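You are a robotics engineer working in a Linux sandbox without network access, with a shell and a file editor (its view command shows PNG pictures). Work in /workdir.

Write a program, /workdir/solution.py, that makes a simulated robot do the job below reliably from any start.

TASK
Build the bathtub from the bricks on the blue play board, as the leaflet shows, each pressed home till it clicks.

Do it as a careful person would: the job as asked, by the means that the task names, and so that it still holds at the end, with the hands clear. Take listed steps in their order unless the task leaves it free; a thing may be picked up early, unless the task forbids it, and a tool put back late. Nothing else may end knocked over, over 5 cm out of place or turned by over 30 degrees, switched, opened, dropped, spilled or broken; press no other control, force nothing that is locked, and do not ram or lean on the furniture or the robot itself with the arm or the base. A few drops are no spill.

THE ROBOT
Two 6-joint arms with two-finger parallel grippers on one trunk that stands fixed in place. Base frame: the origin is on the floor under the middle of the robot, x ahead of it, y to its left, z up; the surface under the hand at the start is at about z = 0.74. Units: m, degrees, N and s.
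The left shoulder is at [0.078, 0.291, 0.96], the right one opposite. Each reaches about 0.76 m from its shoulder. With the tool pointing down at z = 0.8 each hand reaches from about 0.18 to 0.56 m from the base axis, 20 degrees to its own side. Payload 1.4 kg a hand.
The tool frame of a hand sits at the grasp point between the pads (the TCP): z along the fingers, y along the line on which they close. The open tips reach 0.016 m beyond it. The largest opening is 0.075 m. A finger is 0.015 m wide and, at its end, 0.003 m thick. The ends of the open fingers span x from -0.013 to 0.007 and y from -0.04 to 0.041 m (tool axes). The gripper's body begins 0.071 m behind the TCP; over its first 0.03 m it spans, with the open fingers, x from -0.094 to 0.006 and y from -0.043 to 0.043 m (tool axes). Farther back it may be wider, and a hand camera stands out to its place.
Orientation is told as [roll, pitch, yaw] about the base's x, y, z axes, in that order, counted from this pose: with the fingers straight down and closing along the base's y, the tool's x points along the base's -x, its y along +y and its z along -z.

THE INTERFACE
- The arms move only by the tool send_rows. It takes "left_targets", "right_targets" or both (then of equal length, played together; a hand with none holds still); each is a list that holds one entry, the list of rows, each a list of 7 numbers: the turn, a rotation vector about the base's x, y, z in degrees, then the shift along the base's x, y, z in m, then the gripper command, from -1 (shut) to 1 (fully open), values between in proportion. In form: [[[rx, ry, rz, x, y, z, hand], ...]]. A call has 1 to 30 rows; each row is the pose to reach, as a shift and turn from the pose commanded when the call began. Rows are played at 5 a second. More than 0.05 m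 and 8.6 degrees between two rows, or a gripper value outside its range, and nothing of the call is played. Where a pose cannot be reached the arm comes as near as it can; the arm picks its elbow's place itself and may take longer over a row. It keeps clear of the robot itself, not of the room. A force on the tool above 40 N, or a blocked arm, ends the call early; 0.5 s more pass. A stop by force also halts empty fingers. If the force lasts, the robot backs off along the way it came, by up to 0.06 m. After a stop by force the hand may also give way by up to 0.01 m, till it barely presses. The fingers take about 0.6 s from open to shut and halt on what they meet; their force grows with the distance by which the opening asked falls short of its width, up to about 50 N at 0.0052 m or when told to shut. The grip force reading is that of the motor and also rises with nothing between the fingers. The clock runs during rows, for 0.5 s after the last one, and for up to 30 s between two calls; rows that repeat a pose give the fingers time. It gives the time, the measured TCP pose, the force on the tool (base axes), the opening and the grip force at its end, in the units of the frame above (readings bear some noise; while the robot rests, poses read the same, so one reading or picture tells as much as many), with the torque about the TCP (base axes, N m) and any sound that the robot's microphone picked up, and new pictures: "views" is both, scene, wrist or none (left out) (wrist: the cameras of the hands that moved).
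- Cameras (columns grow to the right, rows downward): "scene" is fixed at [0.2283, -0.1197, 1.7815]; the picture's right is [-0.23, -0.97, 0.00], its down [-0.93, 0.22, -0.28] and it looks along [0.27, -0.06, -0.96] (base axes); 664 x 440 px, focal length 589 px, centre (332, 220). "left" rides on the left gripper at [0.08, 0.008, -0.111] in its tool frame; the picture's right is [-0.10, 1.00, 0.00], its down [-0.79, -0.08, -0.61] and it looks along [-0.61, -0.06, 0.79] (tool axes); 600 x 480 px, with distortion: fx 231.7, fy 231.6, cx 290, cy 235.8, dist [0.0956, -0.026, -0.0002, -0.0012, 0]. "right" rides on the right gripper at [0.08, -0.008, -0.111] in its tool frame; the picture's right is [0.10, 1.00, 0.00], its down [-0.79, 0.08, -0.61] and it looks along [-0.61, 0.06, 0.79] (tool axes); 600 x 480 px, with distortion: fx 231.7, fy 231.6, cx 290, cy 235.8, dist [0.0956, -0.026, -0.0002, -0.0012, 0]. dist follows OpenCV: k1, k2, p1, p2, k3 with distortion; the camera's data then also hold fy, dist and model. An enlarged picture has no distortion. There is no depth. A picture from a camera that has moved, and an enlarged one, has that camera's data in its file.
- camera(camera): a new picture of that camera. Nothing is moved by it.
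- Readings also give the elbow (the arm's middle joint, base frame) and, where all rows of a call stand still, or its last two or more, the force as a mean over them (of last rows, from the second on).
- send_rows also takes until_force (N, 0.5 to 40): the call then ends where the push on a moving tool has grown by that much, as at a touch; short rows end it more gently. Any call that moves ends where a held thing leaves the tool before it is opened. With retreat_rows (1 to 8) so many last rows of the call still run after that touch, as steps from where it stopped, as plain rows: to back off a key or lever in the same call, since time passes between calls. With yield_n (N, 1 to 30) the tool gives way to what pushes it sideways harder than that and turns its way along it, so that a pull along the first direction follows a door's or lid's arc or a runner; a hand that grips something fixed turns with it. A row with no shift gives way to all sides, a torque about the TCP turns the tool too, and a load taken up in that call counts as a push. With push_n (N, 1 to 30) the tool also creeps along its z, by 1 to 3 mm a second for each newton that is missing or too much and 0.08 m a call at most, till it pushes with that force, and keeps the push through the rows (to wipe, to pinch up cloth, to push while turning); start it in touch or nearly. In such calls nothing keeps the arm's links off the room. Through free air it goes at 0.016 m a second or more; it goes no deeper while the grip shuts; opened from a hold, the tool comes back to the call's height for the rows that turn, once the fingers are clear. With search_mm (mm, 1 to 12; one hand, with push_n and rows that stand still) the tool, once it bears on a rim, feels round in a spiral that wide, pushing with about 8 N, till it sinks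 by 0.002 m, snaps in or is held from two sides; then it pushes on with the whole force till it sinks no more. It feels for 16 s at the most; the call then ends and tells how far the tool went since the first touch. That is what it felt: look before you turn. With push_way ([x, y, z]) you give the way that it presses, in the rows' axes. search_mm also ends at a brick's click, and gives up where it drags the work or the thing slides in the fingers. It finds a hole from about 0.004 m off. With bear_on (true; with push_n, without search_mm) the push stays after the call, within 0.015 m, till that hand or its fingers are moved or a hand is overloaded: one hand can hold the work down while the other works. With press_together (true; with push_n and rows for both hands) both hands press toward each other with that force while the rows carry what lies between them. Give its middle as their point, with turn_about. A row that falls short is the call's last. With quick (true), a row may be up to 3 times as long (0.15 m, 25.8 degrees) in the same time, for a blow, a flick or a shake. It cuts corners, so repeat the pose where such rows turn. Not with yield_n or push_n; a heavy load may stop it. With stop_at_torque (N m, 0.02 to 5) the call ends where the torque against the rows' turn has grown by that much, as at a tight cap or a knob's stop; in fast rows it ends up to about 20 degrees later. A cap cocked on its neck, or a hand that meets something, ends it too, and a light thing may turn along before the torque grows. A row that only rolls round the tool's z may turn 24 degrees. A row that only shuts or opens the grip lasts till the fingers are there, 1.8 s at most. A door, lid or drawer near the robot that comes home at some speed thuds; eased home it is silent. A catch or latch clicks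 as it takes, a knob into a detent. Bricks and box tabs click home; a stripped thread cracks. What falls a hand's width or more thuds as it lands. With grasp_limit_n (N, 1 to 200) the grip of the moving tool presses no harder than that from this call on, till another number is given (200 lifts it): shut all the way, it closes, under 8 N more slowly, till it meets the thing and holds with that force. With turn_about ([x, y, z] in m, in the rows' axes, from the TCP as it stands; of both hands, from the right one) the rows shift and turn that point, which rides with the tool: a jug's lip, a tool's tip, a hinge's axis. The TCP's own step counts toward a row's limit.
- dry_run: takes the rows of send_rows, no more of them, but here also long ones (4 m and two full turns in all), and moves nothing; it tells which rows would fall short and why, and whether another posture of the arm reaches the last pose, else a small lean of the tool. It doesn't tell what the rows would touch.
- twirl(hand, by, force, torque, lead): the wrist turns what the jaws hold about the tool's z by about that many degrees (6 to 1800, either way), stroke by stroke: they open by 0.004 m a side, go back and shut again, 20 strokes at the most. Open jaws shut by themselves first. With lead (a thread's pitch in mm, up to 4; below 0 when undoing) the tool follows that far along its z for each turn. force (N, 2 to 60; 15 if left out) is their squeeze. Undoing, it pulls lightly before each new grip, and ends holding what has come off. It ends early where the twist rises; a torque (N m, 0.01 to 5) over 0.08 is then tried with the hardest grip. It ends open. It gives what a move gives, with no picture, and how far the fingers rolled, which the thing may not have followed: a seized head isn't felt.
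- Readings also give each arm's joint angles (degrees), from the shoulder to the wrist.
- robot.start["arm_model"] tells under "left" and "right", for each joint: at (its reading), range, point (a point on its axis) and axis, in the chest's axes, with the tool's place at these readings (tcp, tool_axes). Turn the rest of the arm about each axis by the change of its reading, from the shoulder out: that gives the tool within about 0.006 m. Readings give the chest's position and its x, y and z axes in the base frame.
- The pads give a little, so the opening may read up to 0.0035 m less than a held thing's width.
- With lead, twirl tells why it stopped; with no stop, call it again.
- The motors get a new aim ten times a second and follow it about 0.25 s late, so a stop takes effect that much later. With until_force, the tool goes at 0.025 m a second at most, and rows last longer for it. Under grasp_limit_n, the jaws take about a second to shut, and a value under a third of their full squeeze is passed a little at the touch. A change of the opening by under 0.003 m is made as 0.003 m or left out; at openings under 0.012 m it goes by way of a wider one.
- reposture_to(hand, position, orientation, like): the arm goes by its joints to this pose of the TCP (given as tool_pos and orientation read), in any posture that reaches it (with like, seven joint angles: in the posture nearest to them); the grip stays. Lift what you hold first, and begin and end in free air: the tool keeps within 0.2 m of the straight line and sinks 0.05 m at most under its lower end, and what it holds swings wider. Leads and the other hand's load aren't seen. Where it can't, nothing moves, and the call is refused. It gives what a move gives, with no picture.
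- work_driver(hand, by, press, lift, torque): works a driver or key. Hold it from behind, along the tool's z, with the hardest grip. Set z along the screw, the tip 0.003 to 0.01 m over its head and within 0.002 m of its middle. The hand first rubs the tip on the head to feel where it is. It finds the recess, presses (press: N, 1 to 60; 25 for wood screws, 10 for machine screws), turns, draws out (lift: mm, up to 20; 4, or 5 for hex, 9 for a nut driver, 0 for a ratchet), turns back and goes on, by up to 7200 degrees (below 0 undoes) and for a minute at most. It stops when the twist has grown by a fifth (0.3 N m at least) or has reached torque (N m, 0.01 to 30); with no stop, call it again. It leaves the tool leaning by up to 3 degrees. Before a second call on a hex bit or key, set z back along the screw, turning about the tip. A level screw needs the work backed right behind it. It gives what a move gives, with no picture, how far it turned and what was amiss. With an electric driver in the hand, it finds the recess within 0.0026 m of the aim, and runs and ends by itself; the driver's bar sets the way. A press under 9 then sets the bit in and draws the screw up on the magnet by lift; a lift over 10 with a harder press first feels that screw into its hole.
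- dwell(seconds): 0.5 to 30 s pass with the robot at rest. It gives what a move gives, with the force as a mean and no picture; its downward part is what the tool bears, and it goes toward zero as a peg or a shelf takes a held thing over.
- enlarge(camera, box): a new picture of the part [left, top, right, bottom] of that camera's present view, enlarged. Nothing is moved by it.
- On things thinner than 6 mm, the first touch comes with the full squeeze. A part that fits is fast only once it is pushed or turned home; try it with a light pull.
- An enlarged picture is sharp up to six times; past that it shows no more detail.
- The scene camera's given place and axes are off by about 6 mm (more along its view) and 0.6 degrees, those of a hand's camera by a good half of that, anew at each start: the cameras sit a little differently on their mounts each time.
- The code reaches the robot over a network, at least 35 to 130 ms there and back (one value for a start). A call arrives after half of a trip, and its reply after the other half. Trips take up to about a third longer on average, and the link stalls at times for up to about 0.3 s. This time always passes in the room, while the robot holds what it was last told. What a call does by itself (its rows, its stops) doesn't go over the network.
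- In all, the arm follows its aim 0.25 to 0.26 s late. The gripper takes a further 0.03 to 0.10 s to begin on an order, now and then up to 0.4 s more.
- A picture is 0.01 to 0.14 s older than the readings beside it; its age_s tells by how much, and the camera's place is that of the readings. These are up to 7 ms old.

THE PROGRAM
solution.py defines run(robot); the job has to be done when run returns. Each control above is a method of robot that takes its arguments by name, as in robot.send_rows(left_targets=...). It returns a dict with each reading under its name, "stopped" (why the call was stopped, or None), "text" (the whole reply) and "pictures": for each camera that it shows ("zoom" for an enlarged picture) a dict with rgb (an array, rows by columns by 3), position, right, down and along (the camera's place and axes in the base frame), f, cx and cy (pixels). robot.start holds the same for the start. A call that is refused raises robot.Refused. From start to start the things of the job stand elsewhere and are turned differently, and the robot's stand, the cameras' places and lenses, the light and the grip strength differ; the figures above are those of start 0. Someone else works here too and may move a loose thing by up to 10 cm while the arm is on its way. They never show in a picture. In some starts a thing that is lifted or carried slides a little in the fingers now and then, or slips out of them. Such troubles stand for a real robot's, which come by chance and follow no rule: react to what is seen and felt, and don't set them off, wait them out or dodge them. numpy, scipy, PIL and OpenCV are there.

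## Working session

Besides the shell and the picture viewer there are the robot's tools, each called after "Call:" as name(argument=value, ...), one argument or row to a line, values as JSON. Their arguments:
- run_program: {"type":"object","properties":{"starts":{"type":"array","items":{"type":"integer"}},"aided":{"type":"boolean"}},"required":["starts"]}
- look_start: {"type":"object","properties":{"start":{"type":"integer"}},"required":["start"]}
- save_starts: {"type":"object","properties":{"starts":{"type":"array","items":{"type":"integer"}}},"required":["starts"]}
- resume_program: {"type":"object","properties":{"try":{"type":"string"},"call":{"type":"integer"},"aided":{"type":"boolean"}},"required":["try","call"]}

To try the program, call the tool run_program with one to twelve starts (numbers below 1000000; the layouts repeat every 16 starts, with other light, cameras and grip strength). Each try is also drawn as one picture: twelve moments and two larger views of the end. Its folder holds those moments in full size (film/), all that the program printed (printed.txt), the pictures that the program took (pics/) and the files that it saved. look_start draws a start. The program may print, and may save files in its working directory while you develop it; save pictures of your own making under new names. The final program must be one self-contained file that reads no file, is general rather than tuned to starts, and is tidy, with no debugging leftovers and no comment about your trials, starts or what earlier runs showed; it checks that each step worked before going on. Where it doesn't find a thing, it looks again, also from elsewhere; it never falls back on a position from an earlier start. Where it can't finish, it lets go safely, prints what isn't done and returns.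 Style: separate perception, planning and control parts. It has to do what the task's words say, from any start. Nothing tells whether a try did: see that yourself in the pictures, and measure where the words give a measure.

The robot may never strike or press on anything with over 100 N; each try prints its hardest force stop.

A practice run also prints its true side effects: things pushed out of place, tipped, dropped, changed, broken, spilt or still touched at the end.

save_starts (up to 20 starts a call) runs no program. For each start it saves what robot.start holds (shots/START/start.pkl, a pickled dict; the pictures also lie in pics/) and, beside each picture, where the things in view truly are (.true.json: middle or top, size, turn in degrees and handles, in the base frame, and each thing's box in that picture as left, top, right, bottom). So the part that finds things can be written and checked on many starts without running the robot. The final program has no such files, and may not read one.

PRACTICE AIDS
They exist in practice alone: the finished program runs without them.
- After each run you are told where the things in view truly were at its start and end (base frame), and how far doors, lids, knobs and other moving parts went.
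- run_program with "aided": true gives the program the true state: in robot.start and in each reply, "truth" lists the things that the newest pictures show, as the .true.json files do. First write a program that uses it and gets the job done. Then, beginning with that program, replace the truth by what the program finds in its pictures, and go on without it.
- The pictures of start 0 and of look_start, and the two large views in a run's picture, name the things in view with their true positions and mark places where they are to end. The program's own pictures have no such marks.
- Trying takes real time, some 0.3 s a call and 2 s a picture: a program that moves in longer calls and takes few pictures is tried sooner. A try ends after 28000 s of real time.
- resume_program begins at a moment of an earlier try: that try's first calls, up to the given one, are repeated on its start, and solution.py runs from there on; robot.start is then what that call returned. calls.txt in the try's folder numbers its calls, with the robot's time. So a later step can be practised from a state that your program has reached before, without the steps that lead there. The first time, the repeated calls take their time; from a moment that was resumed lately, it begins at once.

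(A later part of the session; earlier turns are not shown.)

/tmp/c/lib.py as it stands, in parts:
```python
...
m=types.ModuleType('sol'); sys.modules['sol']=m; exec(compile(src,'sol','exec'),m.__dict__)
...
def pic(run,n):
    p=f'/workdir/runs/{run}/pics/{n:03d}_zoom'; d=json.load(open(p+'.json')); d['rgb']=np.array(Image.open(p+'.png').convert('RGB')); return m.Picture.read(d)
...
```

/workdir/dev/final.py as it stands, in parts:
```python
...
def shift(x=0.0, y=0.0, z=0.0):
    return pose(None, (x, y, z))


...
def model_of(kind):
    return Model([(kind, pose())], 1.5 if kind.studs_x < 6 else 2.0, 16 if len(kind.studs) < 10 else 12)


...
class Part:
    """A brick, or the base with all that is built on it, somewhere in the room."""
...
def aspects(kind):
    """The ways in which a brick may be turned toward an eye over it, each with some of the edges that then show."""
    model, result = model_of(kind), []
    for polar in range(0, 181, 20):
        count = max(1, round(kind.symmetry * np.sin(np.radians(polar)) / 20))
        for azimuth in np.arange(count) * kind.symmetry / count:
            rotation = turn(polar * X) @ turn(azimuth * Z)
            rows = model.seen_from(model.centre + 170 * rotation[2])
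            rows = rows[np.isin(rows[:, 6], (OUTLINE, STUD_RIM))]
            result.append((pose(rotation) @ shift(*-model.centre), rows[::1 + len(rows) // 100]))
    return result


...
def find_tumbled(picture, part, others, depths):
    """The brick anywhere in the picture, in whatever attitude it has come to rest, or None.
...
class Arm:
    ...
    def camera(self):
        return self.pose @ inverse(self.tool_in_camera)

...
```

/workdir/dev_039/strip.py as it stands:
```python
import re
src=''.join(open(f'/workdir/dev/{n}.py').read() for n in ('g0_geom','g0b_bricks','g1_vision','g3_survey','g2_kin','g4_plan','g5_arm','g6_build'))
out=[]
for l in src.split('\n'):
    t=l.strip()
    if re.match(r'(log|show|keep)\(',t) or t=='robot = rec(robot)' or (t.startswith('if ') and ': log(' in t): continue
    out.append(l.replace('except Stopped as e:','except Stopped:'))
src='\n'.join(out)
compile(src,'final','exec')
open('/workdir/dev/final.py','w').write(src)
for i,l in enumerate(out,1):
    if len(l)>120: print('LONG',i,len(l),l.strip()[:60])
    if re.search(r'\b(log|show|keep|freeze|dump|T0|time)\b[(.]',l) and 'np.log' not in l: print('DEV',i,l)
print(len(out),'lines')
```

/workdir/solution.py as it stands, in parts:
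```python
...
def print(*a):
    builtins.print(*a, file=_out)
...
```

```bash
cat > /tmp/c/g.py <<'EOF'
from lib import *
import warnings; warnings.simplefilter('error')
m.log=lambda *a:None
p=pic('039_start106',502)
ray=p.camera[:3,:3]@p.ray(p.size/2); c=p.camera[:3,3]+ray*(750-p.camera[2,3])/ray[2]
for kind in (m.END,m.COLD,m.HOT,m.BATHER,m.FLOOR,m.WATER):
  for mode in ('blocked','plain'):
    q=pic('039_start106',502)
    if mode=='blocked': q.blocked[:]=1
    t=time.time(); r=m.find_tumbled(q,m.Part(kind,m.shift(*c-[0,0,9.6]),m.model_of(kind)),[],(-8,8))
    print(kind,mode,r and (r.middle,round(r.tilt),r.evidence),'%.1f'%(time.time()-t))
EOF
cd /tmp/c; python g.py; cd /workdir/dev; sed -i 's/each with some of the edges that then show\./each with some of the edges then in view./' g3_survey.py; python strip.py && cp final.py /workdir/solution.py; rm -rf /workdir/dev_043; cp -r /workdir/dev /workdir/dev_043
```

```text
white 1x4 brick blocked None 5.3
white 1x4 brick plain (array([433.26,  -4.59, 752.94]), 117, 0.9933333333333333) 6.5
blue 1x1 round brick blocked None 0.4
blue 1x1 round brick plain None 0.4
red 1x1 round brick blocked None 0.4
red 1x1 round brick plain None 0.4
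pink 2x2 round brick blocked None 0.9
pink 2x2 round brick plain None 0.9
white 2x8 plate blocked None 5.7
white 2x8 plate plain None 8.3
blue 2x3 plate blocked None 2.2
blue 2x3 plate plain None 2.1
2661 lines
Exception ignored in: <_io.FileIO name='/workdir/runs/039_start106/pics/502_zoom.json' mode='rb' closefd=True>
Traceback (most recent call last):
  File "/tmp/c/lib.py", line 12, in pic
    p=f'/workdir/runs/{run}/pics/{n:03d}_zoom'; d=json.load(open(p+'.json')); d['rgb']=np.array(Image.open(p+'.png').convert('RGB')); return m.Picture.read(d)
ResourceWarning: unclosed file <_io.TextIOWrapper name='/workdir/runs/039_start106/pics/502_zoom.json' mode='r' encoding='UTF-8'>
Exception ignored in: <_io.FileIO name='/workdir/runs/039_start106/pics/502_zoom.json' mode='rb' closefd=True>
Traceback (most recent call last):
  File "/tmp/c/lib.py", line 12, in pic
    p=f'/workdir/runs/{run}/pics/{n:03d}_zoom'; d=json.load(open(p+'.json')); d['rgb']=np.array(Image.open(p+'.png').convert('RGB')); return m.Picture.read(d)
ResourceWarning: unclosed file <_io.TextIOWrapper name='/workdir/runs/039_start106/pics/502_zoom.json' mode='r' encoding='UTF-8'>
Exception ignored in: <_io.FileIO name='/workdir/runs/039_start106/pics/502_zoom.json' mode='rb' closefd=True>
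Traceback (most recent call last):
  File "/tmp/c/lib.py", line 12, in pic
    p=f'/workdir/runs/{run}/pics/{n:03d}_zoom'; d=json.load(open(p+'.json')); d['rgb']=np.array(Image.open(p+'.png').convert('RGB')); return m.Picture.read(d)
ResourceWarning: unclosed file <_io.TextIOWrapper name='/workdir/runs/039_start106/pics/502_zoom.json' mode='r' encoding='UTF-8'>
Exception ignored in: <_io.FileIO name='/workdir/runs/039_start106/pics/502_zoom.json' mode='rb' closefd=True>
Traceback (most recent call last):
  File "/tmp/c/lib.py", line 12, in pic
    p=f'/workdir/runs/{run}/pics/{n:03d}_zoom'; d=json.load(open(p+'.json')); d['rgb']=np.array(Image.open(p+'.png').convert('RGB')); return m.Picture.read(d)
ResourceWarning: unclosed file <_io.TextIOWrapper name='/workdir/runs/039_start106/pics/502_zoom.json' mode='r' encoding='UTF-8'>
Exception ignored in: <_io.FileIO name='/workdir/runs/039_start106/pics/502_zoom.json' mode='rb' closefd=True>
Traceback (most recent call last):
  File "/tmp/c/lib.py", line 12, in pic
    p=f'/workdir/runs/{run}/pics/{n:03d}_zoom'; d=json.load(open(p+'.json')); d['rgb']=np.array(Image.open(p+'.png').convert('RGB')); return m.Picture.read(d)
ResourceWarning: unclosed file <_io.TextIOWrapper name='/workdir/runs/039_start106/pics/502_zoom.json' mode='r' encoding='UTF-8'>
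Exception ignored in: <_io.FileIO name='/workdir/runs/039_start106/pics/502_zoom.json' mode='rb' closefd=True>
Traceback (most recent call last):
  File "/tmp/c/lib.py", line 12, in pic
    p=f'/workdir/runs/{run}/pics/{n:03d}_zoom'; d=json.load(open(p+'.json')); d['rgb']=np.array(Image.open(p+'.png').convert('RGB')); return m.Picture.read(d)
ResourceWarning: unclosed file <_io.TextIOWrapper name='/workdir/runs/039_start106/pics/502_zoom.json' mode='r' encoding='UTF-8'>
Exception ignored in: <_io.FileIO name='/workdir/runs/039_start106/pics/502_zoom.json' mode='rb' closefd=True>
Traceback (most recent call last):
  File "/tmp/c/lib.py", line 12, in pic
    p=f'/workdir/runs/{run}/pics/{n:03d}_zoom'; d=json.load(open(p+'.json')); d['rgb']=np.array(Image.open(p+'.png').convert('RGB')); return m.Picture.read(d)
ResourceWarning: unclosed file <_io.TextIOWrapper name='/workdir/runs/039_start106/pics/502_zoom.json' mode='r' encoding='UTF-8'>
Exception ignored in: <_io.FileIO name='/workdir/runs/039_start106/pics/502_zoom.json' mode='rb' closefd=True>
Traceback (most recent call last):
  File "/tmp/c/lib.py", line 12, in pic
    p=f'/workdir/runs/{run}/pics/{n:03d}_zoom'; d=json.load(open(p+'.json')); d['rgb']=np.array(Image.open(p+'.png').convert('RGB')); return m.Picture.read(d)
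ResourceWarning: unclosed file <_io.TextIOWrapper name='/workdir/runs/039_start106/pics/502_zoom.json' mode='r' encoding='UTF-8'>
Exception ignored in: <_io.FileIO name='/workdir/runs/039_start106/pics/502_zoom.json' mode='rb' closefd=True>
Traceback (most recent call last):
  File "/tmp/c/lib.py", line 12, in pic
    p=f'/workdir/runs/{run}/pics/{n:03d}_zoom'; d=json.load(open(p+'.json')); d['rgb']=np.array(Image.open(p+'.png').convert('RGB')); return m.Picture.read(d)
ResourceWarning: unclosed file <_io.TextIOWrapper name='/workdir/runs/039_start106/pics/502_zoom.json' mode='r' encoding='UTF-8'>
Exception ignored in: <_io.FileIO name='/workdir/runs/039_start106/pics/502_zoom.json' mode='rb' closefd=True>
Traceback (most recent call last):
  File "/tmp/c/lib.py", line 12, in pic
    p=f'/workdir/runs/{run}/pics/{n:03d}_zoom'; d=json.load(open(p+'.json')); d['rgb']=np.array(Image.open(p+'.png').convert('RGB')); return m.Picture.read(d)
ResourceWarning: unclosed file <_io.TextIOWrapper name='/workdir/runs/039_start106/pics/502_zoom.json' mode='r' encoding='UTF-8'>
Exception ignored in: <_io.FileIO name='/workdir/runs/039_start106/pics/502_zoom.json' mode='rb' closefd=True>
Traceback (most recent call last):
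  File "/tmp/c/lib.py", line 12, in pic
    p=f'/workdir/runs/{run}/pics/{n:03d}_zoom'; d=json.load(open(p+'.json')); d['rgb']=np.array(Image.open(p+'.png').convert('RGB')); return m.Picture.read(d)
ResourceWarning: unclosed file <_io.TextIOWrapper name='/workdir/runs/039_start106/pics/502_zoom.json' mode='r' encoding='UTF-8'>
Exception ignored in: <_io.FileIO name='/workdir/runs/039_start106/pics/502_zoom.json' mode='rb' closefd=True>
Traceback (most recent call last):
  File "/tmp/c/lib.py", line 12, in pic
    p=f'/workdir/runs/{run}/pics/{n:03d}_zoom'; d=json.load(open(p+'.json')); d['rgb']=np.array(Image.open(p+'.png').convert('RGB')); return m.Picture.read(d)
ResourceWarning: unclosed file <_io.TextIOWrapper name='/workdir/runs/039_start106/pics/502_zoom.json' mode='r' encoding='UTF-8'>
Exception ignored in: <_io.FileIO name='/workdir/runs/039_start106/pics/502_zoom.json' mode='rb' closefd=True>
Traceback (most recent call last):
  File "/tmp/c/lib.py", line 12, in pic
    p=f'/workdir/runs/{run}/pics/{n:03d}_zoom'; d=json.load(open(p+'.json')); d['rgb']=np.array(Image.open(p+'.png').convert('RGB')); return m.Picture.read(d)
ResourceWarning: unclosed file <_io.TextIOWrapper name='/workdir/runs/039_start106/pics/502_zoom.json' mode='r' encoding='UTF-8'>
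```

Call:
run_program(
  starts=[108,109,110,111,112,113,114,115,116,117,118,119],
)

```text
start 108: the program ran to its end; ended at 865 s after 715 calls; force stops 1, the hardest at 40 N; side effects: none; picture: runs/043_start108/film.png
truly, at the start (base frame, m): green base plate middle [0.482, -0.245, 0.753], turned 77.0 degrees; yellow two-by-four brick middle [0.639, 0.148, 0.759], turned -91.0 degrees; yellow two-by-four brick middle [0.43, 0.071, 0.757], turned 142.0 degrees; white two-by-eight building plate middle [0.448, -0.414, 0.753], turned -99.0 degrees; white two-by-eight building plate middle [0.523, 0.024, 0.753], turned 91.0 degrees; blue two-by-three building plate middle [0.625, -0.568, 0.753], turned -11.0 degrees; blue two-by-three building plate middle [0.573, -0.375, 0.753], turned 111.0 degrees; white one-by-six brick middle [0.455, -0.589, 0.759], turned 15.0 degrees; white one-by-six brick middle [0.6, 0.02, 0.759], turned 92.0 degrees; white one-by-four brick middle [0.532, -0.507, 0.759], turned 139.0 degrees; white one-by-four brick middle [0.461, -0.014, 0.759], turned -83.0 degrees; pink round brick middle [0.579, -0.106, 0.759], turned 145.0 degrees; brown one-by-four building plate middle [0.516, 0.148, 0.753], turned 88.0 degrees; purple one-by-two brick middle [0.435, -0.534, 0.757], turned 30.0 degrees; grey one-by-two brick middle [0.624, -0.459, 0.759], turned 118.0 degrees; red round brick middle [0.513, -0.105, 0.759], turned 6.0 degrees
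truly, at the end (base frame, m): green base plate middle [0.485, -0.243, 0.753], turned 89.0 degrees; yellow two-by-four brick middle [0.484, -0.275, 0.766], turned 179.0 degrees; yellow two-by-four brick middle [0.486, -0.211, 0.766], turned 179.0 degrees; white two-by-eight building plate middle [0.469, -0.243, 0.778], turned 89.0 degrees; white two-by-eight building plate middle [0.501, -0.244, 0.778], turned 89.0 degrees; blue two-by-three building plate middle [0.485, -0.267, 0.785], turned -91.0 degrees; blue two-by-three building plate middle [0.485, -0.219, 0.785], turned 89.0 degrees; white one-by-six brick middle [0.509, -0.244, 0.791], turned -91.0 degrees; white one-by-six brick middle [0.461, -0.243, 0.791], turned -91.0 degrees; white one-by-four brick middle [0.484, -0.299, 0.791], turned 179.0 degrees; white one-by-four brick middle [0.486, -0.187, 0.791], turned 179.0 degrees; pink round brick middle [0.485, -0.227, 0.798], turned 179.0 degrees; brown one-by-four building plate middle [0.485, -0.267, 0.804], turned 179.0 degrees; purple one-by-two brick middle [0.485, -0.267, 0.817], turned -1.0 degrees; grey one-by-two brick middle [0.484, -0.299, 0.83], turned -1.0 degrees; red round brick middle [0.46, -0.299, 0.81], turned -68.0 degrees
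The bathtub is built; every brick has clicked home.

start 109: the program ran to its end; ended at 861 s after 728 calls; force stops 0; side effects: none; picture: runs/043_start109/film.png
truly, at the start (base frame, m): green base plate middle [0.448, -0.236, 0.753], turned 38.0 degrees; yellow two-by-four brick middle [0.639, 0.098, 0.759], turned -91.0 degrees; yellow two-by-four brick middle [0.472, 0.082, 0.759], turned -94.0 degrees; white two-by-eight building plate middle [0.461, -0.424, 0.753], turned -90.0 degrees; white two-by-eight building plate middle [0.523, -0.026, 0.753], turned 91.0 degrees; blue two-by-three building plate middle [0.454, -0.58, 0.753], turned 34.0 degrees; blue two-by-three building plate middle [0.552, -0.384, 0.753], turned -90.0 degrees; white one-by-six brick middle [0.615, -0.422, 0.759], turned 74.0 degrees; white one-by-six brick middle [0.642, -0.041, 0.759], turned 111.0 degrees; white one-by-four brick middle [0.6, -0.571, 0.759], turned 12.0 degrees; white one-by-four brick middle [0.471, -0.047, 0.759], turned 59.0 degrees; pink round brick middle [0.643, -0.139, 0.759], turned 72.0 degrees; brown one-by-four building plate middle [0.516, 0.098, 0.753], turned 88.0 degrees; purple one-by-two brick middle [0.525, -0.466, 0.759], turned -68.0 degrees; grey one-by-two brick middle [0.447, -0.638, 0.759], turned 135.0 degrees; red round brick middle [0.507, -0.128, 0.759], turned -83.0 degrees
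truly, at the end (base frame, m): green base plate middle [0.49, -0.242, 0.753], turned 91.0 degrees; yellow two-by-four brick middle [0.491, -0.274, 0.766], turned -179.0 degrees; yellow two-by-four brick middle [0.489, -0.21, 0.766], turned 1.0 degrees; white two-by-eight building plate middle [0.474, -0.243, 0.778], turned 91.0 degrees; white two-by-eight building plate middle [0.506, -0.242, 0.778], turned 91.0 degrees; blue two-by-three building plate middle [0.49, -0.218, 0.785], turned 91.0 degrees; blue two-by-three building plate middle [0.491, -0.266, 0.785], turned 91.0 degrees; white one-by-six brick middle [0.514, -0.242, 0.791], turned -89.0 degrees; white one-by-six brick middle [0.466, -0.243, 0.791], turned 91.0 degrees; white one-by-four brick middle [0.492, -0.298, 0.791], turned 1.0 degrees; white one-by-four brick middle [0.489, -0.186, 0.791], turned 1.0 degrees; pink round brick middle [0.49, -0.226, 0.798], turned 92.0 degrees; brown one-by-four building plate middle [0.491, -0.266, 0.804], turned -179.0 degrees; purple one-by-two brick middle [0.491, -0.266, 0.817], turned 2.0 degrees; grey one-by-two brick middle [0.492, -0.298, 0.83], turned -179.0 degrees; red round brick middle [0.468, -0.299, 0.81], turned -99.0 degrees
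The bathtub is built; every brick has clicked home.

start 110: the program ran to its end; ended at 1095 s after 859 calls; force stops 0; side effects: none; picture: runs/043_start110/film.png
truly, at the start (base frame, m): green base plate middle [0.472, -0.141, 0.753], turned 84.0 degrees; yellow two-by-four brick middle [0.62, 0.261, 0.759], turned -5.0 degrees; yellow two-by-four brick middle [0.464, 0.25, 0.759], turned -89.0 degrees; white two-by-eight building plate middle [0.463, -0.308, 0.753], turned -88.0 degrees; white two-by-eight building plate middle [0.523, 0.124, 0.753], turned 91.0 degrees; blue two-by-three building plate middle [0.469, -0.455, 0.753], turned -174.0 degrees; blue two-by-three building plate middle [0.581, -0.266, 0.753], turned 93.0 degrees; white one-by-six brick middle [0.514, -0.353, 0.759], turned 90.0 degrees; white one-by-six brick middle [0.573, 0.129, 0.759], turned -91.0 degrees; white one-by-four brick middle [0.616, -0.4, 0.759], turned -11.0 degrees; white one-by-four brick middle [0.433, 0.126, 0.757], turned -10.0 degrees; pink round brick middle [0.603, 0.003, 0.759], turned 110.0 degrees; brown one-by-four building plate middle [0.433, 0.048, 0.751], turned 166.0 degrees; purple one-by-two brick middle [0.643, -0.337, 0.759], turned 59.0 degrees; grey one-by-two brick middle [0.622, -0.451, 0.759], turned -74.0 degrees; red round brick middle [0.563, 0.255, 0.759], turned 53.0 degrees
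truly, at the end (base frame, m): green base plate middle [0.481, -0.206, 0.753], turned 88.0 degrees; yellow two-by-four brick middle [0.48, -0.238, 0.766], turned -2.0 degrees; yellow two-by-four brick middle [0.482, -0.174, 0.766], turned -2.0 degrees; white two-by-eight building plate middle [0.465, -0.206, 0.778], turned -92.0 degrees; white two-by-eight building plate middle [0.497, -0.207, 0.778], turned 88.0 degrees; blue two-by-three building plate middle [0.482, -0.182, 0.785], turned -92.0 degrees; blue two-by-three building plate middle [0.48, -0.23, 0.785], turned 88.0 degrees; white one-by-six brick middle [0.505, -0.207, 0.791], turned 88.0 degrees; white one-by-six brick middle [0.457, -0.206, 0.791], turned -92.0 degrees; white one-by-four brick middle [0.483, -0.15, 0.791], turned -2.0 degrees; white one-by-four brick middle [0.479, -0.262, 0.791], turned 178.0 degrees; pink round brick middle [0.481, -0.19, 0.798], turned 88.0 degrees; brown one-by-four building plate middle [0.48, -0.23, 0.804], turned 178.0 degrees; purple one-by-two brick middle [0.48, -0.23, 0.817], turned 178.0 degrees; grey one-by-two brick middle [0.479, -0.262, 0.81], turned 178.0 degrees; red round brick middle [0.455, -0.262, 0.81], turned 46.0 degrees
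Looking again, because no grasp leads on toward setting the yellow 2x4 brick.
The bathtub is built; every brick has clicked home.

start 111: the program ran to its end; ended at 1688 s after 1222 calls; force stops 0; side effects: none; picture: runs/043_start111/film.png
truly, at the start (base frame, m): green base plate middle [0.534, -0.182, 0.753], turned 9.0 degrees; yellow two-by-four brick middle [0.641, 0.162, 0.759], turned -90.0 degrees; yellow two-by-four brick middle [0.463, -0.076, 0.759], turned -12.0 degrees; white two-by-eight building plate middle [0.47, -0.396, 0.753], turned -87.0 degrees; white two-by-eight building plate middle [0.606, -0.057, 0.753], turned -178.0 degrees; blue two-by-three building plate middle [0.556, -0.519, 0.753], turned -91.0 degrees; blue two-by-three building plate middle [0.605, -0.337, 0.753], turned 118.0 degrees; white one-by-six brick middle [0.528, -0.398, 0.759], turned 68.0 degrees; white one-by-six brick middle [0.457, 0.054, 0.759], turned -152.0 degrees; white one-by-four brick middle [0.634, -0.559, 0.759], turned -75.0 degrees; white one-by-four brick middle [0.432, 0.129, 0.757], turned -158.0 degrees; pink round brick middle [0.629, 0.002, 0.759], turned -48.0 degrees; brown one-by-four building plate middle [0.517, 0.161, 0.753], turned 89.0 degrees; purple one-by-two brick middle [0.637, -0.49, 0.759], turned -39.0 degrees; grey one-by-two brick middle [0.47, -0.495, 0.759], turned -74.0 degrees; red round brick middle [0.589, 0.11, 0.759], turned -105.0 degrees
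truly, at the end (base frame, m): green base plate middle [0.483, -0.218, 0.753], turned -85.0 degrees; yellow two-by-four brick middle [0.485, -0.25, 0.766], turned -176.0 degrees; yellow two-by-four brick middle [0.48, -0.186, 0.766], turned 5.0 degrees; white two-by-eight building plate middle [0.467, -0.22, 0.778], turned 95.0 degrees; white two-by-eight building plate middle [0.498, -0.217, 0.778], turned -85.0 degrees; blue two-by-three building plate middle [0.484, -0.242, 0.785], turned -85.0 degrees; blue two-by-three building plate middle [0.481, -0.194, 0.785], turned 95.0 degrees; white one-by-six brick middle [0.506, -0.216, 0.791], turned -85.0 degrees; white one-by-six brick middle [0.459, -0.22, 0.791], turned 94.0 degrees; white one-by-four brick middle [0.478, -0.163, 0.791], turned 5.0 degrees; white one-by-four brick middle [0.487, -0.274, 0.791], turned -176.0 degrees; pink round brick middle [0.481, -0.202, 0.798], turned -85.0 degrees; brown one-by-four building plate middle [0.484, -0.242, 0.804], turned -175.0 degrees; purple one-by-two brick middle [0.484, -0.242, 0.817], turned 5.0 degrees; grey one-by-two brick middle [0.487, -0.274, 0.81], turned 4.0 degrees; red round brick middle [0.463, -0.276, 0.81], turned -163.0 degrees
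Looking again, because the white 1x4 brick is not in sight.
Looking again, because no grasp leads on toward setting the white 1x4 brick.
Looking again, because no grasp leads on toward setting the white 1x4 brick.
Looking again, because no grasp leads on toward setting the white 1x4 brick.
Looking again, because no grasp leads on toward setting the white 1x4 brick.
The bathtub is built; every brick has clicked home.

start 112: the program ran to its end; ended at 1075 s after 823 calls; force stops 0; side effects: none; picture: runs/043_start112/film.png
truly, at the start (base frame, m): green base plate middle [0.455, -0.21, 0.753], turned -44.0 degrees; yellow two-by-four brick middle [0.478, -0.082, 0.759], turned -160.0 degrees; yellow two-by-four brick middle [0.464, 0.15, 0.759], turned -89.0 degrees; white two-by-eight building plate middle [0.463, -0.408, 0.753], turned -88.0 degrees; white two-by-eight building plate middle [0.523, 0.024, 0.753], turned 91.0 degrees; blue two-by-three building plate middle [0.485, -0.542, 0.753], turned 78.0 degrees; blue two-by-three building plate middle [0.54, -0.354, 0.753], turned 165.0 degrees; white one-by-six brick middle [0.514, -0.453, 0.759], turned 90.0 degrees; white one-by-six brick middle [0.573, 0.029, 0.759], turned -91.0 degrees; white one-by-four brick middle [0.602, -0.543, 0.759], turned 77.0 degrees; white one-by-four brick middle [0.474, 0.039, 0.759], turned 102.0 degrees; pink round brick middle [0.595, -0.082, 0.759], turned 48.0 degrees; brown one-by-four building plate middle [0.531, 0.133, 0.753], turned 70.0 degrees; purple one-by-two brick middle [0.43, -0.557, 0.756], turned -18.0 degrees; grey one-by-two brick middle [0.464, -0.599, 0.759], turned -14.0 degrees; red round brick middle [0.631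, 0.055, 0.759], turned -1.0 degrees
truly, at the end (base frame, m): green base plate middle [0.477, -0.233, 0.753], turned 88.0 degrees; yellow two-by-four brick middle [0.478, -0.201, 0.766], turned 178.0 degrees; yellow two-by-four brick middle [0.476, -0.265, 0.766], turned -2.0 degrees; white two-by-eight building plate middle [0.461, -0.232, 0.778], turned 88.0 degrees; white two-by-eight building plate middle [0.493, -0.233, 0.778], turned 88.0 degrees; blue two-by-three building plate middle [0.476, -0.257, 0.785], turned 88.0 degrees; blue two-by-three building plate middle [0.477, -0.209, 0.785], turned 88.0 degrees; white one-by-six brick middle [0.501, -0.233, 0.791], turned 88.0 degrees; white one-by-six brick middle [0.453, -0.232, 0.791], turned 88.0 degrees; white one-by-four brick middle [0.475, -0.289, 0.791], turned 178.0 degrees; white one-by-four brick middle [0.478, -0.177, 0.791], turned 179.0 degrees; pink round brick middle [0.477, -0.217, 0.798], turned 89.0 degrees; brown one-by-four building plate middle [0.476, -0.257, 0.804], turned 178.0 degrees; purple one-by-two brick middle [0.476, -0.257, 0.817], turned -2.0 degrees; grey one-by-two brick middle [0.475, -0.289, 0.83], turned 178.0 degrees; red round brick middle [0.451, -0.288, 0.81], turned -60.0 degrees
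Looking again, because the right arm stopped in row 4 (right hand): the held thing left the tool.
Looking again, because the grey 1x2 brick is not where it was.
The bathtub is built; every brick has clicked home.

start 113: the program ran to its end; ended at 951 s after 790 calls; force stops 0; side effects: none; picture: runs/043_start113/film.png
truly, at the start (base frame, m): green base plate middle [0.5, -0.173, 0.753], turned -1.0 degrees; yellow two-by-four brick middle [0.639, 0.148, 0.759], turned -91.0 degrees; yellow two-by-four brick middle [0.464, 0.15, 0.759], turned -89.0 degrees; white two-by-eight building plate middle [0.446, -0.429, 0.753], turned -169.0 degrees; white two-by-eight building plate middle [0.523, 0.024, 0.753], turned 91.0 degrees; blue two-by-three building plate middle [0.643, -0.526, 0.753], turned -147.0 degrees; blue two-by-three building plate middle [0.479, -0.532, 0.753], turned 3.0 degrees; white one-by-six brick middle [0.642, -0.351, 0.759], turned 47.0 degrees; white one-by-six brick middle [0.611, 0.005, 0.759], turned -19.0 degrees; white one-by-four brick middle [0.42, -0.602, 0.748], turned -97.0 degrees; white one-by-four brick middle [0.438, 0.077, 0.758], turned -35.0 degrees; pink round brick middle [0.628, -0.093, 0.759], turned -64.0 degrees; brown one-by-four building plate middle [0.516, 0.148, 0.753], turned 88.0 degrees; purple one-by-two brick middle [0.54, -0.35, 0.759], turned -11.0 degrees; grey one-by-two brick middle [0.532, -0.542, 0.759], turned 66.0 degrees; red round brick middle [0.588, 0.06, 0.759], turned -96.0 degrees
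truly, at the end (base frame, m): green base plate middle [0.487, -0.222, 0.753], turned -95.0 degrees; yellow two-by-four brick middle [0.485, -0.254, 0.766], turned 175.0 degrees; yellow two-by-four brick middle [0.49, -0.19, 0.766], turned -5.0 degrees; white two-by-eight building plate middle [0.471, -0.221, 0.778], turned -95.0 degrees; white two-by-eight building plate middle [0.503, -0.224, 0.778], turned 85.0 degrees; blue two-by-three building plate middle [0.485, -0.246, 0.785], turned -95.0 degrees; blue two-by-three building plate middle [0.489, -0.198, 0.785], turned 85.0 degrees; white one-by-six brick middle [0.511, -0.224, 0.791], turned -95.0 degrees; white one-by-six brick middle [0.463, -0.22, 0.791], turned 85.0 degrees; white one-by-four brick middle [0.483, -0.278, 0.791], turned 175.0 degrees; white one-by-four brick middle [0.492, -0.166, 0.791], turned -5.0 degrees; pink round brick middle [0.488, -0.206, 0.798], turned -95.0 degrees; brown one-by-four building plate middle [0.485, -0.246, 0.804], turned 175.0 degrees; purple one-by-two brick middle [0.485, -0.246, 0.817], turned -5.0 degrees; grey one-by-two brick middle [0.483, -0.278, 0.83], turned 175.0 degrees; red round brick middle [0.459, -0.276, 0.81], turned -111.0 degrees
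Looking again, because the left arm stopped in row 16 (left hand): the held thing left the tool.
The bathtub is built; every brick has clicked home.

start 114: the program ran to its end; ended at 1099 s after 902 calls; force stops 0; side effects: none; picture: runs/043_start114/film.png
truly, at the start (base frame, m): green base plate middle [0.553, -0.166, 0.753], turned 177.0 degrees; yellow two-by-four brick middle [0.639, 0.248, 0.759], turned -91.0 degrees; yellow two-by-four brick middle [0.464, 0.25, 0.759], turned -89.0 degrees; white two-by-eight building plate middle [0.463, -0.308, 0.753], turned -88.0 degrees; white two-by-eight building plate middle [0.523, 0.124, 0.753], turned 91.0 degrees; blue two-by-three building plate middle [0.548, -0.488, 0.753], turned 103.0 degrees; blue two-by-three building plate middle [0.635, -0.27, 0.753], turned 103.0 degrees; white one-by-six brick middle [0.64, -0.439, 0.759], turned 61.0 degrees; white one-by-six brick middle [0.434, 0.124, 0.758], turned -28.0 degrees; white one-by-four brick middle [0.572, -0.412, 0.759], turned -89.0 degrees; white one-by-four brick middle [0.636, 0.014, 0.759], turned 85.0 degrees; pink round brick middle [0.493, 0.02, 0.759], turned 58.0 degrees; brown one-by-four building plate middle [0.51, 0.233, 0.753], turned 95.0 degrees; purple one-by-two brick middle [0.523, -0.299, 0.759], turned 58.0 degrees; grey one-by-two brick middle [0.492, -0.503, 0.759], turned -22.0 degrees; red round brick middle [0.622, 0.162, 0.759], turned -74.0 degrees
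truly, at the end (base frame, m): green base plate middle [0.488, -0.179, 0.753], turned 92.0 degrees; yellow two-by-four brick middle [0.489, -0.211, 0.766], turned -178.0 degrees; yellow two-by-four brick middle [0.487, -0.147, 0.766], turned 2.0 degrees; white two-by-eight building plate middle [0.472, -0.18, 0.778], turned -88.0 degrees; white two-by-eight building plate middle [0.504, -0.179, 0.778], turned 92.0 degrees; blue two-by-three building plate middle [0.489, -0.203, 0.785], turned -88.0 degrees; blue two-by-three building plate middle [0.487, -0.155, 0.785], turned 92.0 degrees; white one-by-six brick middle [0.464, -0.18, 0.791], turned -88.0 degrees; white one-by-six brick middle [0.512, -0.179, 0.791], turned -88.0 degrees; white one-by-four brick middle [0.49, -0.235, 0.791], turned -178.0 degrees; white one-by-four brick middle [0.486, -0.123, 0.791], turned 2.0 degrees; pink round brick middle [0.488, -0.163, 0.798], turned -88.0 degrees; brown one-by-four building plate middle [0.489, -0.203, 0.804], turned -178.0 degrees; purple one-by-two brick middle [0.489, -0.203, 0.817], turned 2.0 degrees; grey one-by-two brick middle [0.49, -0.235, 0.81], turned 2.0 degrees; red round brick middle [0.466, -0.236, 0.81], turned -132.0 degrees
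The bathtub is built; every brick has clicked home.

start 115: the program ran to its end; ended at 949 s after 778 calls; force stops 2, the hardest at 40 N; side effects: none; picture: runs/043_start115/film.png
truly, at the start (base frame, m): green base plate middle [0.446, -0.147, 0.753], turned -78.0 degrees; yellow two-by-four brick middle [0.625, 0.213, 0.759], turned 84.0 degrees; yellow two-by-four brick middle [0.494, 0.243, 0.759], turned -26.0 degrees; white two-by-eight building plate middle [0.432, -0.328, 0.752], turned -136.0 degrees; white two-by-eight building plate middle [0.473, 0.065, 0.753], turned 14.0 degrees; blue two-by-three building plate middle [0.588, -0.457, 0.753], turned -15.0 degrees; blue two-by-three building plate middle [0.592, -0.276, 0.753], turned -88.0 degrees; white one-by-six brick middle [0.52, -0.398, 0.759], turned 99.0 degrees; white one-by-six brick middle [0.564, 0.128, 0.759], turned -90.0 degrees; white one-by-four brick middle [0.64, -0.362, 0.759], turned -66.0 degrees; white one-by-four brick middle [0.448, 0.152, 0.759], turned -91.0 degrees; pink round brick middle [0.583, 0.017, 0.759], turned 128.0 degrees; brown one-by-four building plate middle [0.51, 0.169, 0.753], turned -127.0 degrees; purple one-by-two brick middle [0.458, -0.499, 0.759], turned -89.0 degrees; grey one-by-two brick middle [0.582, -0.346, 0.759], turned -143.0 degrees; red round brick middle [0.631, 0.09, 0.759], turned -105.0 degrees
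truly, at the end (base frame, m): green base plate middle [0.488, -0.18, 0.753], turned 87.0 degrees; yellow two-by-four brick middle [0.489, -0.148, 0.766], turned -3.0 degrees; yellow two-by-four brick middle [0.486, -0.212, 0.766], turned -3.0 degrees; white two-by-eight building plate middle [0.472, -0.18, 0.778], turned -93.0 degrees; white two-by-eight building plate middle [0.504, -0.181, 0.778], turned -93.0 degrees; blue two-by-three building plate middle [0.486, -0.204, 0.785], turned -93.0 degrees; blue two-by-three building plate middle [0.489, -0.156, 0.785], turned -93.0 degrees; white one-by-six brick middle [0.511, -0.182, 0.791], turned 87.0 degrees; white one-by-six brick middle [0.464, -0.179, 0.791], turned -93.0 degrees; white one-by-four brick middle [0.49, -0.125, 0.791], turned -2.0 degrees; white one-by-four brick middle [0.485, -0.236, 0.791], turned -3.0 degrees; pink round brick middle [0.488, -0.164, 0.798], turned 88.0 degrees; brown one-by-four building plate middle [0.486, -0.204, 0.804], turned 177.0 degrees; purple one-by-two brick middle [0.486, -0.204, 0.817], turned -3.0 degrees; grey one-by-two brick middle [0.485, -0.236, 0.81], turned 178.0 degrees; red round brick middle [0.461, -0.235, 0.81], turned -166.0 degrees
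The bathtub is built; every brick has clicked home.

start 116: the program ran to its end; ended at 874 s after 722 calls; force stops 0; side effects: none; picture: runs/043_start116/film.png
truly, at the start (base frame, m): green base plate middle [0.507, -0.221, 0.753], turned 91.0 degrees; yellow two-by-four brick middle [0.449, -0.017, 0.759], turned 98.0 degrees; yellow two-by-four brick middle [0.464, 0.15, 0.759], turned -89.0 degrees; white two-by-eight building plate middle [0.435, -0.401, 0.752], turned 53.0 degrees; white two-by-eight building plate middle [0.523, 0.024, 0.753], turned 91.0 degrees; blue two-by-three building plate middle [0.595, -0.6, 0.753], turned -168.0 degrees; blue two-by-three building plate middle [0.619, -0.341, 0.753], turned -156.0 degrees; white one-by-six brick middle [0.514, -0.453, 0.759], turned 90.0 degrees; white one-by-six brick middle [0.639, -0.029, 0.759], turned 108.0 degrees; white one-by-four brick middle [0.558, -0.479, 0.759], turned -69.0 degrees; white one-by-four brick middle [0.493, -0.095, 0.759], turned -91.0 degrees; pink round brick middle [0.578, 0.018, 0.759], turned -168.0 degrees; brown one-by-four building plate middle [0.516, 0.148, 0.753], turned 88.0 degrees; purple one-by-two brick middle [0.616, -0.481, 0.759], turned 46.0 degrees; grey one-by-two brick middle [0.476, -0.606, 0.759], turned -72.0 degrees; red round brick middle [0.592, -0.059, 0.759], turned 72.0 degrees
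truly, at the end (base frame, m): green base plate middle [0.497, -0.225, 0.753], turned 89.0 degrees; yellow two-by-four brick middle [0.497, -0.193, 0.766], turned -1.0 degrees; yellow two-by-four brick middle [0.497, -0.257, 0.766], turned -1.0 degrees; white two-by-eight building plate middle [0.481, -0.224, 0.778], turned 89.0 degrees; white two-by-eight building plate middle [0.513, -0.225, 0.778], turned 89.0 degrees; blue two-by-three building plate middle [0.497, -0.249, 0.785], turned -91.0 degrees; blue two-by-three building plate middle [0.497, -0.201, 0.785], turned 89.0 degrees; white one-by-six brick middle [0.521, -0.225, 0.791], turned 89.0 degrees; white one-by-six brick middle [0.473, -0.224, 0.791], turned 89.0 degrees; white one-by-four brick middle [0.496, -0.281, 0.791], turned -1.0 degrees; white one-by-four brick middle [0.498, -0.169, 0.791], turned 179.0 degrees; pink round brick middle [0.497, -0.209, 0.798], turned 179.0 degrees; brown one-by-four building plate middle [0.497, -0.249, 0.804], turned 179.0 degrees; purple one-by-two brick middle [0.497, -0.249, 0.817], turned 179.0 degrees; grey one-by-two brick middle [0.496, -0.281, 0.83], turned -1.0 degrees; red round brick middle [0.472, -0.28, 0.81], turned 70.0 degrees
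Looking again, because the left arm stopped in row 21 (left hand): the held thing left the tool.
The bathtub is built; every brick has clicked home.

start 117: the program ran to its end; ended at 1095 s after 897 calls; force stops 1, the hardest at 40 N; side effects: none; picture: runs/043_start117/film.png
truly, at the start (base frame, m): green base plate middle [0.558, -0.147, 0.753], turned 84.0 degrees; yellow two-by-four brick middle [0.639, 0.248, 0.759], turned -91.0 degrees; yellow two-by-four brick middle [0.447, 0.233, 0.759], turned 44.0 degrees; white two-by-eight building plate middle [0.463, -0.308, 0.753], turned -88.0 degrees; white two-by-eight building plate middle [0.523, 0.124, 0.753], turned 91.0 degrees; blue two-by-three building plate middle [0.511, -0.48, 0.753], turned 43.0 degrees; blue two-by-three building plate middle [0.629, -0.474, 0.753], turned 150.0 degrees; white one-by-six brick middle [0.514, -0.353, 0.759], turned 90.0 degrees; white one-by-six brick middle [0.42, 0.128, 0.748], turned 95.0 degrees; white one-by-four brick middle [0.432, -0.456, 0.757], turned 163.0 degrees; white one-by-four brick middle [0.45, 0.04, 0.759], turned -166.0 degrees; pink round brick middle [0.605, 0.015, 0.759], turned -180.0 degrees; brown one-by-four building plate middle [0.547, 0.218, 0.753], turned 8.0 degrees; purple one-by-two brick middle [0.625, -0.368, 0.759], turned 132.0 degrees; grey one-by-two brick middle [0.599, -0.297, 0.759], turned -33.0 degrees; red round brick middle [0.603, 0.175, 0.759], turned -173.0 degrees
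truly, at the end (base frame, m): green base plate middle [0.486, -0.2, 0.753], turned 87.0 degrees; yellow two-by-four brick middle [0.485, -0.232, 0.766], turned 177.0 degrees; yellow two-by-four brick middle [0.488, -0.168, 0.766], turned -3.0 degrees; white two-by-eight building plate middle [0.47, -0.2, 0.778], turned -93.0 degrees; white two-by-eight building plate middle [0.502, -0.201, 0.778], turned 87.0 degrees; blue two-by-three building plate middle [0.487, -0.176, 0.785], turned 88.0 degrees; blue two-by-three building plate middle [0.485, -0.224, 0.785], turned -92.0 degrees; white one-by-six brick middle [0.51, -0.201, 0.791], turned 87.0 degrees; white one-by-six brick middle [0.462, -0.199, 0.791], turned 88.0 degrees; white one-by-four brick middle [0.489, -0.144, 0.791], turned 178.0 degrees; white one-by-four brick middle [0.484, -0.256, 0.791], turned 177.0 degrees; pink round brick middle [0.487, -0.184, 0.798], turned 177.0 degrees; brown one-by-four building plate middle [0.485, -0.224, 0.804], turned -3.0 degrees; purple one-by-two brick middle [0.485, -0.224, 0.817], turned 177.0 degrees; grey one-by-two brick middle [0.484, -0.256, 0.81], turned -2.0 degrees; red round brick middle [0.46, -0.255, 0.81], turned 128.0 degrees
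Looking again, because the white 1x6 brick is not where it was.
The bathtub is built; every brick has clicked home.

start 118: the program ran to its end; ended at 385 s after 326 calls; force stops 0; side effects: none; picture: runs/043_start118/film.png
truly, at the start (base frame, m): green base plate middle [0.446, -0.262, 0.753], turned -1.0 degrees; yellow two-by-four brick middle [0.639, 0.148, 0.759], turned -91.0 degrees; yellow two-by-four brick middle [0.435, 0.14, 0.757], turned 85.0 degrees; white two-by-eight building plate middle [0.447, -0.407, 0.753], turned -104.0 degrees; white two-by-eight building plate middle [0.523, 0.024, 0.753], turned 91.0 degrees; blue two-by-three building plate middle [0.632, -0.544, 0.753], turned 173.0 degrees; blue two-by-three building plate middle [0.464, -0.556, 0.753], turned -58.0 degrees; white one-by-six brick middle [0.514, -0.453, 0.759], turned 90.0 degrees; white one-by-six brick middle [0.573, 0.029, 0.759], turned -91.0 degrees; white one-by-four brick middle [0.588, -0.426, 0.759], turned -60.0 degrees; white one-by-four brick middle [0.437, -0.046, 0.758], turned 59.0 degrees; pink round brick middle [0.448, 0.022, 0.759], turned 114.0 degrees; brown one-by-four building plate middle [0.608, 0.042, 0.753], turned -91.0 degrees; purple one-by-two brick middle [0.553, -0.574, 0.759], turned -158.0 degrees; grey one-by-two brick middle [0.643, -0.366, 0.759], turned -105.0 degrees; red round brick middle [0.483, 0.101, 0.759], turned -179.0 degrees
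truly, at the end (base frame, m): green base plate middle [0.493, -0.246, 0.753], turned 91.0 degrees; yellow two-by-four brick middle [0.639, 0.148, 0.759], turned -91.0 degrees; yellow two-by-four brick middle [0.379, -0.183, 0.756], turned -98.0 degrees; white two-by-eight building plate middle [0.447, -0.407, 0.753], turned -104.0 degrees; white two-by-eight building plate middle [0.523, 0.024, 0.753], turned 91.0 degrees; blue two-by-three building plate middle [0.632, -0.544, 0.753], turned 173.0 degrees; blue two-by-three building plate middle [0.464, -0.556, 0.753], turned -58.0 degrees; white one-by-six brick middle [0.514, -0.453, 0.759], turned 90.0 degrees; white one-by-six brick middle [0.573, 0.029, 0.759], turned -91.0 degrees; white one-by-four brick middle [0.588, -0.426, 0.759], turned -60.0 degrees; white one-by-four brick middle [0.437, -0.046, 0.758], turned 59.0 degrees; pink round brick middle [0.448, 0.022, 0.759], turned 114.0 degrees; brown one-by-four building plate middle [0.608, 0.042, 0.753], turned -91.0 degrees; purple one-by-two brick middle [0.553, -0.574, 0.759], turned -158.0 degrees; grey one-by-two brick middle [0.643, -0.366, 0.759], turned -105.0 degrees; red round brick middle [0.483, 0.101, 0.759], turned -179.0 degrees
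Giving up, because no move leads on.
Not set: yellow 2x4 brick (step 2), yellow 2x4 brick (step 2), white 2x8 plate (step 3), white 2x8 plate (step 3), blue 2x3 plate (step 4), blue 2x3 plate (step 4), white 1x6 brick (step 5), white 1x6 brick (step 5), white 1x4 brick (step 6), white 1x4 brick (step 6), pink 2x2 round brick (step 7), brown 1x4 plate (step 7), purple 1x2 brick (step 8), grey 1x2 brick (step 8), blue 1x1 round brick (step 9), red 1x1 round brick (step 9), grey 1x2 brick (step 10), grey 2x2 brick (step 11)

start 119: the program ran to its end; ended at 1092 s after 900 calls; force stops 1, the hardest at 40 N; side effects: none; picture: runs/043_start119/film.png
truly, at the start (base frame, m): green base plate middle [0.579, -0.161, 0.753], turned 7.0 degrees; yellow two-by-four brick middle [0.636, 0.199, 0.759], turned -90.0 degrees; yellow two-by-four brick middle [0.484, -0.056, 0.759], turned -178.0 degrees; white two-by-eight building plate middle [0.461, -0.358, 0.753], turned -88.0 degrees; white two-by-eight building plate middle [0.52, 0.074, 0.753], turned 91.0 degrees; blue two-by-three building plate middle [0.472, -0.53, 0.753], turned -111.0 degrees; blue two-by-three building plate middle [0.535, -0.316, 0.753], turned -80.0 degrees; white one-by-six brick middle [0.634, -0.333, 0.759], turned 68.0 degrees; white one-by-six brick middle [0.586, 0.085, 0.759], turned 101.0 degrees; white one-by-four brick middle [0.641, -0.428, 0.759], turned -128.0 degrees; white one-by-four brick middle [0.418, 0.03, 0.748], turned 80.0 degrees; pink round brick middle [0.618, -0.003, 0.759], turned -80.0 degrees; brown one-by-four building plate middle [0.513, 0.199, 0.753], turned 88.0 degrees; purple one-by-two brick middle [0.541, -0.395, 0.759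], turned -147.0 degrees; grey one-by-two brick middle [0.62, -0.499, 0.759], turned 4.0 degrees; red round brick middle [0.558, 0.201, 0.759], turned -133.0 degrees
truly, at the end (base frame, m): green base plate middle [0.489, -0.186, 0.753], turned 92.0 degrees; yellow two-by-four brick middle [0.49, -0.218, 0.766], turned -178.0 degrees; yellow two-by-four brick middle [0.488, -0.154, 0.766], turned -178.0 degrees; white two-by-eight building plate middle [0.473, -0.186, 0.778], turned 92.0 degrees; white two-by-eight building plate middle [0.505, -0.185, 0.778], turned 92.0 degrees; blue two-by-three building plate middle [0.49, -0.21, 0.785], turned -88.0 degrees; blue two-by-three building plate middle [0.488, -0.162, 0.785], turned -88.0 degrees; white one-by-six brick middle [0.513, -0.185, 0.791], turned -88.0 degrees; white one-by-six brick middle [0.465, -0.187, 0.791], turned 92.0 degrees; white one-by-four brick middle [0.491, -0.242, 0.791], turned -178.0 degrees; white one-by-four brick middle [0.487, -0.13, 0.791], turned -178.0 degrees; pink round brick middle [0.488, -0.17, 0.798], turned -88.0 degrees; brown one-by-four building plate middle [0.49, -0.21, 0.804], turned -178.0 degrees; purple one-by-two brick middle [0.49, -0.21, 0.817], turned -178.0 degrees; grey one-by-two brick middle [0.491, -0.242, 0.83], turned 2.0 degrees; red round brick middle [0.467, -0.243, 0.81], turned 62.0 degrees
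Looking again, because the yellow 2x4 brick has slid in the fingers.
Looking again, because the yellow 2x4 brick is not where it was.
The bathtub is built; every brick has clicked home.
```

```bash
cat /tmp/ends.py; python /tmp/ends.py 043; cd /workdir/runs/043_start118; cat printed.txt | cut -c1-200; ls pics | wc -l; cmp /workdir/solution.py /workdir/dev_043/final.py && echo same
```

```text
import sys,glob
from PIL import Image, ImageDraw
ds=sorted(glob.glob(f'/workdir/runs/{sys.argv[1]}_start*'),key=lambda d:int(d.split('start')[-1]))
M=Image.new('RGB',(4*400,3*400))
for i,d in enumerate(ds):
    im=Image.open(d+'/film.png').convert('RGB').crop((1040,415,1220,595)).resize((400,400),Image.LANCZOS)
    ImageDraw.Draw(im).text((4,4),d.split('/')[-1],fill='yellow')
    M.paste(im,(i%4*400,i//4*400))
M.save('/tmp/ends.jpg',quality=90)
Giving up, because no move leads on.
Not set: yellow 2x4 brick (step 2), yellow 2x4 brick (step 2), white 2x8 plate (step 3), white 2x8 plate (step 3), blue 2x3 plate (step 4), blue 2x3 plate (step 4), white 1x6 brick (step 5), white 1x6
262
same
```

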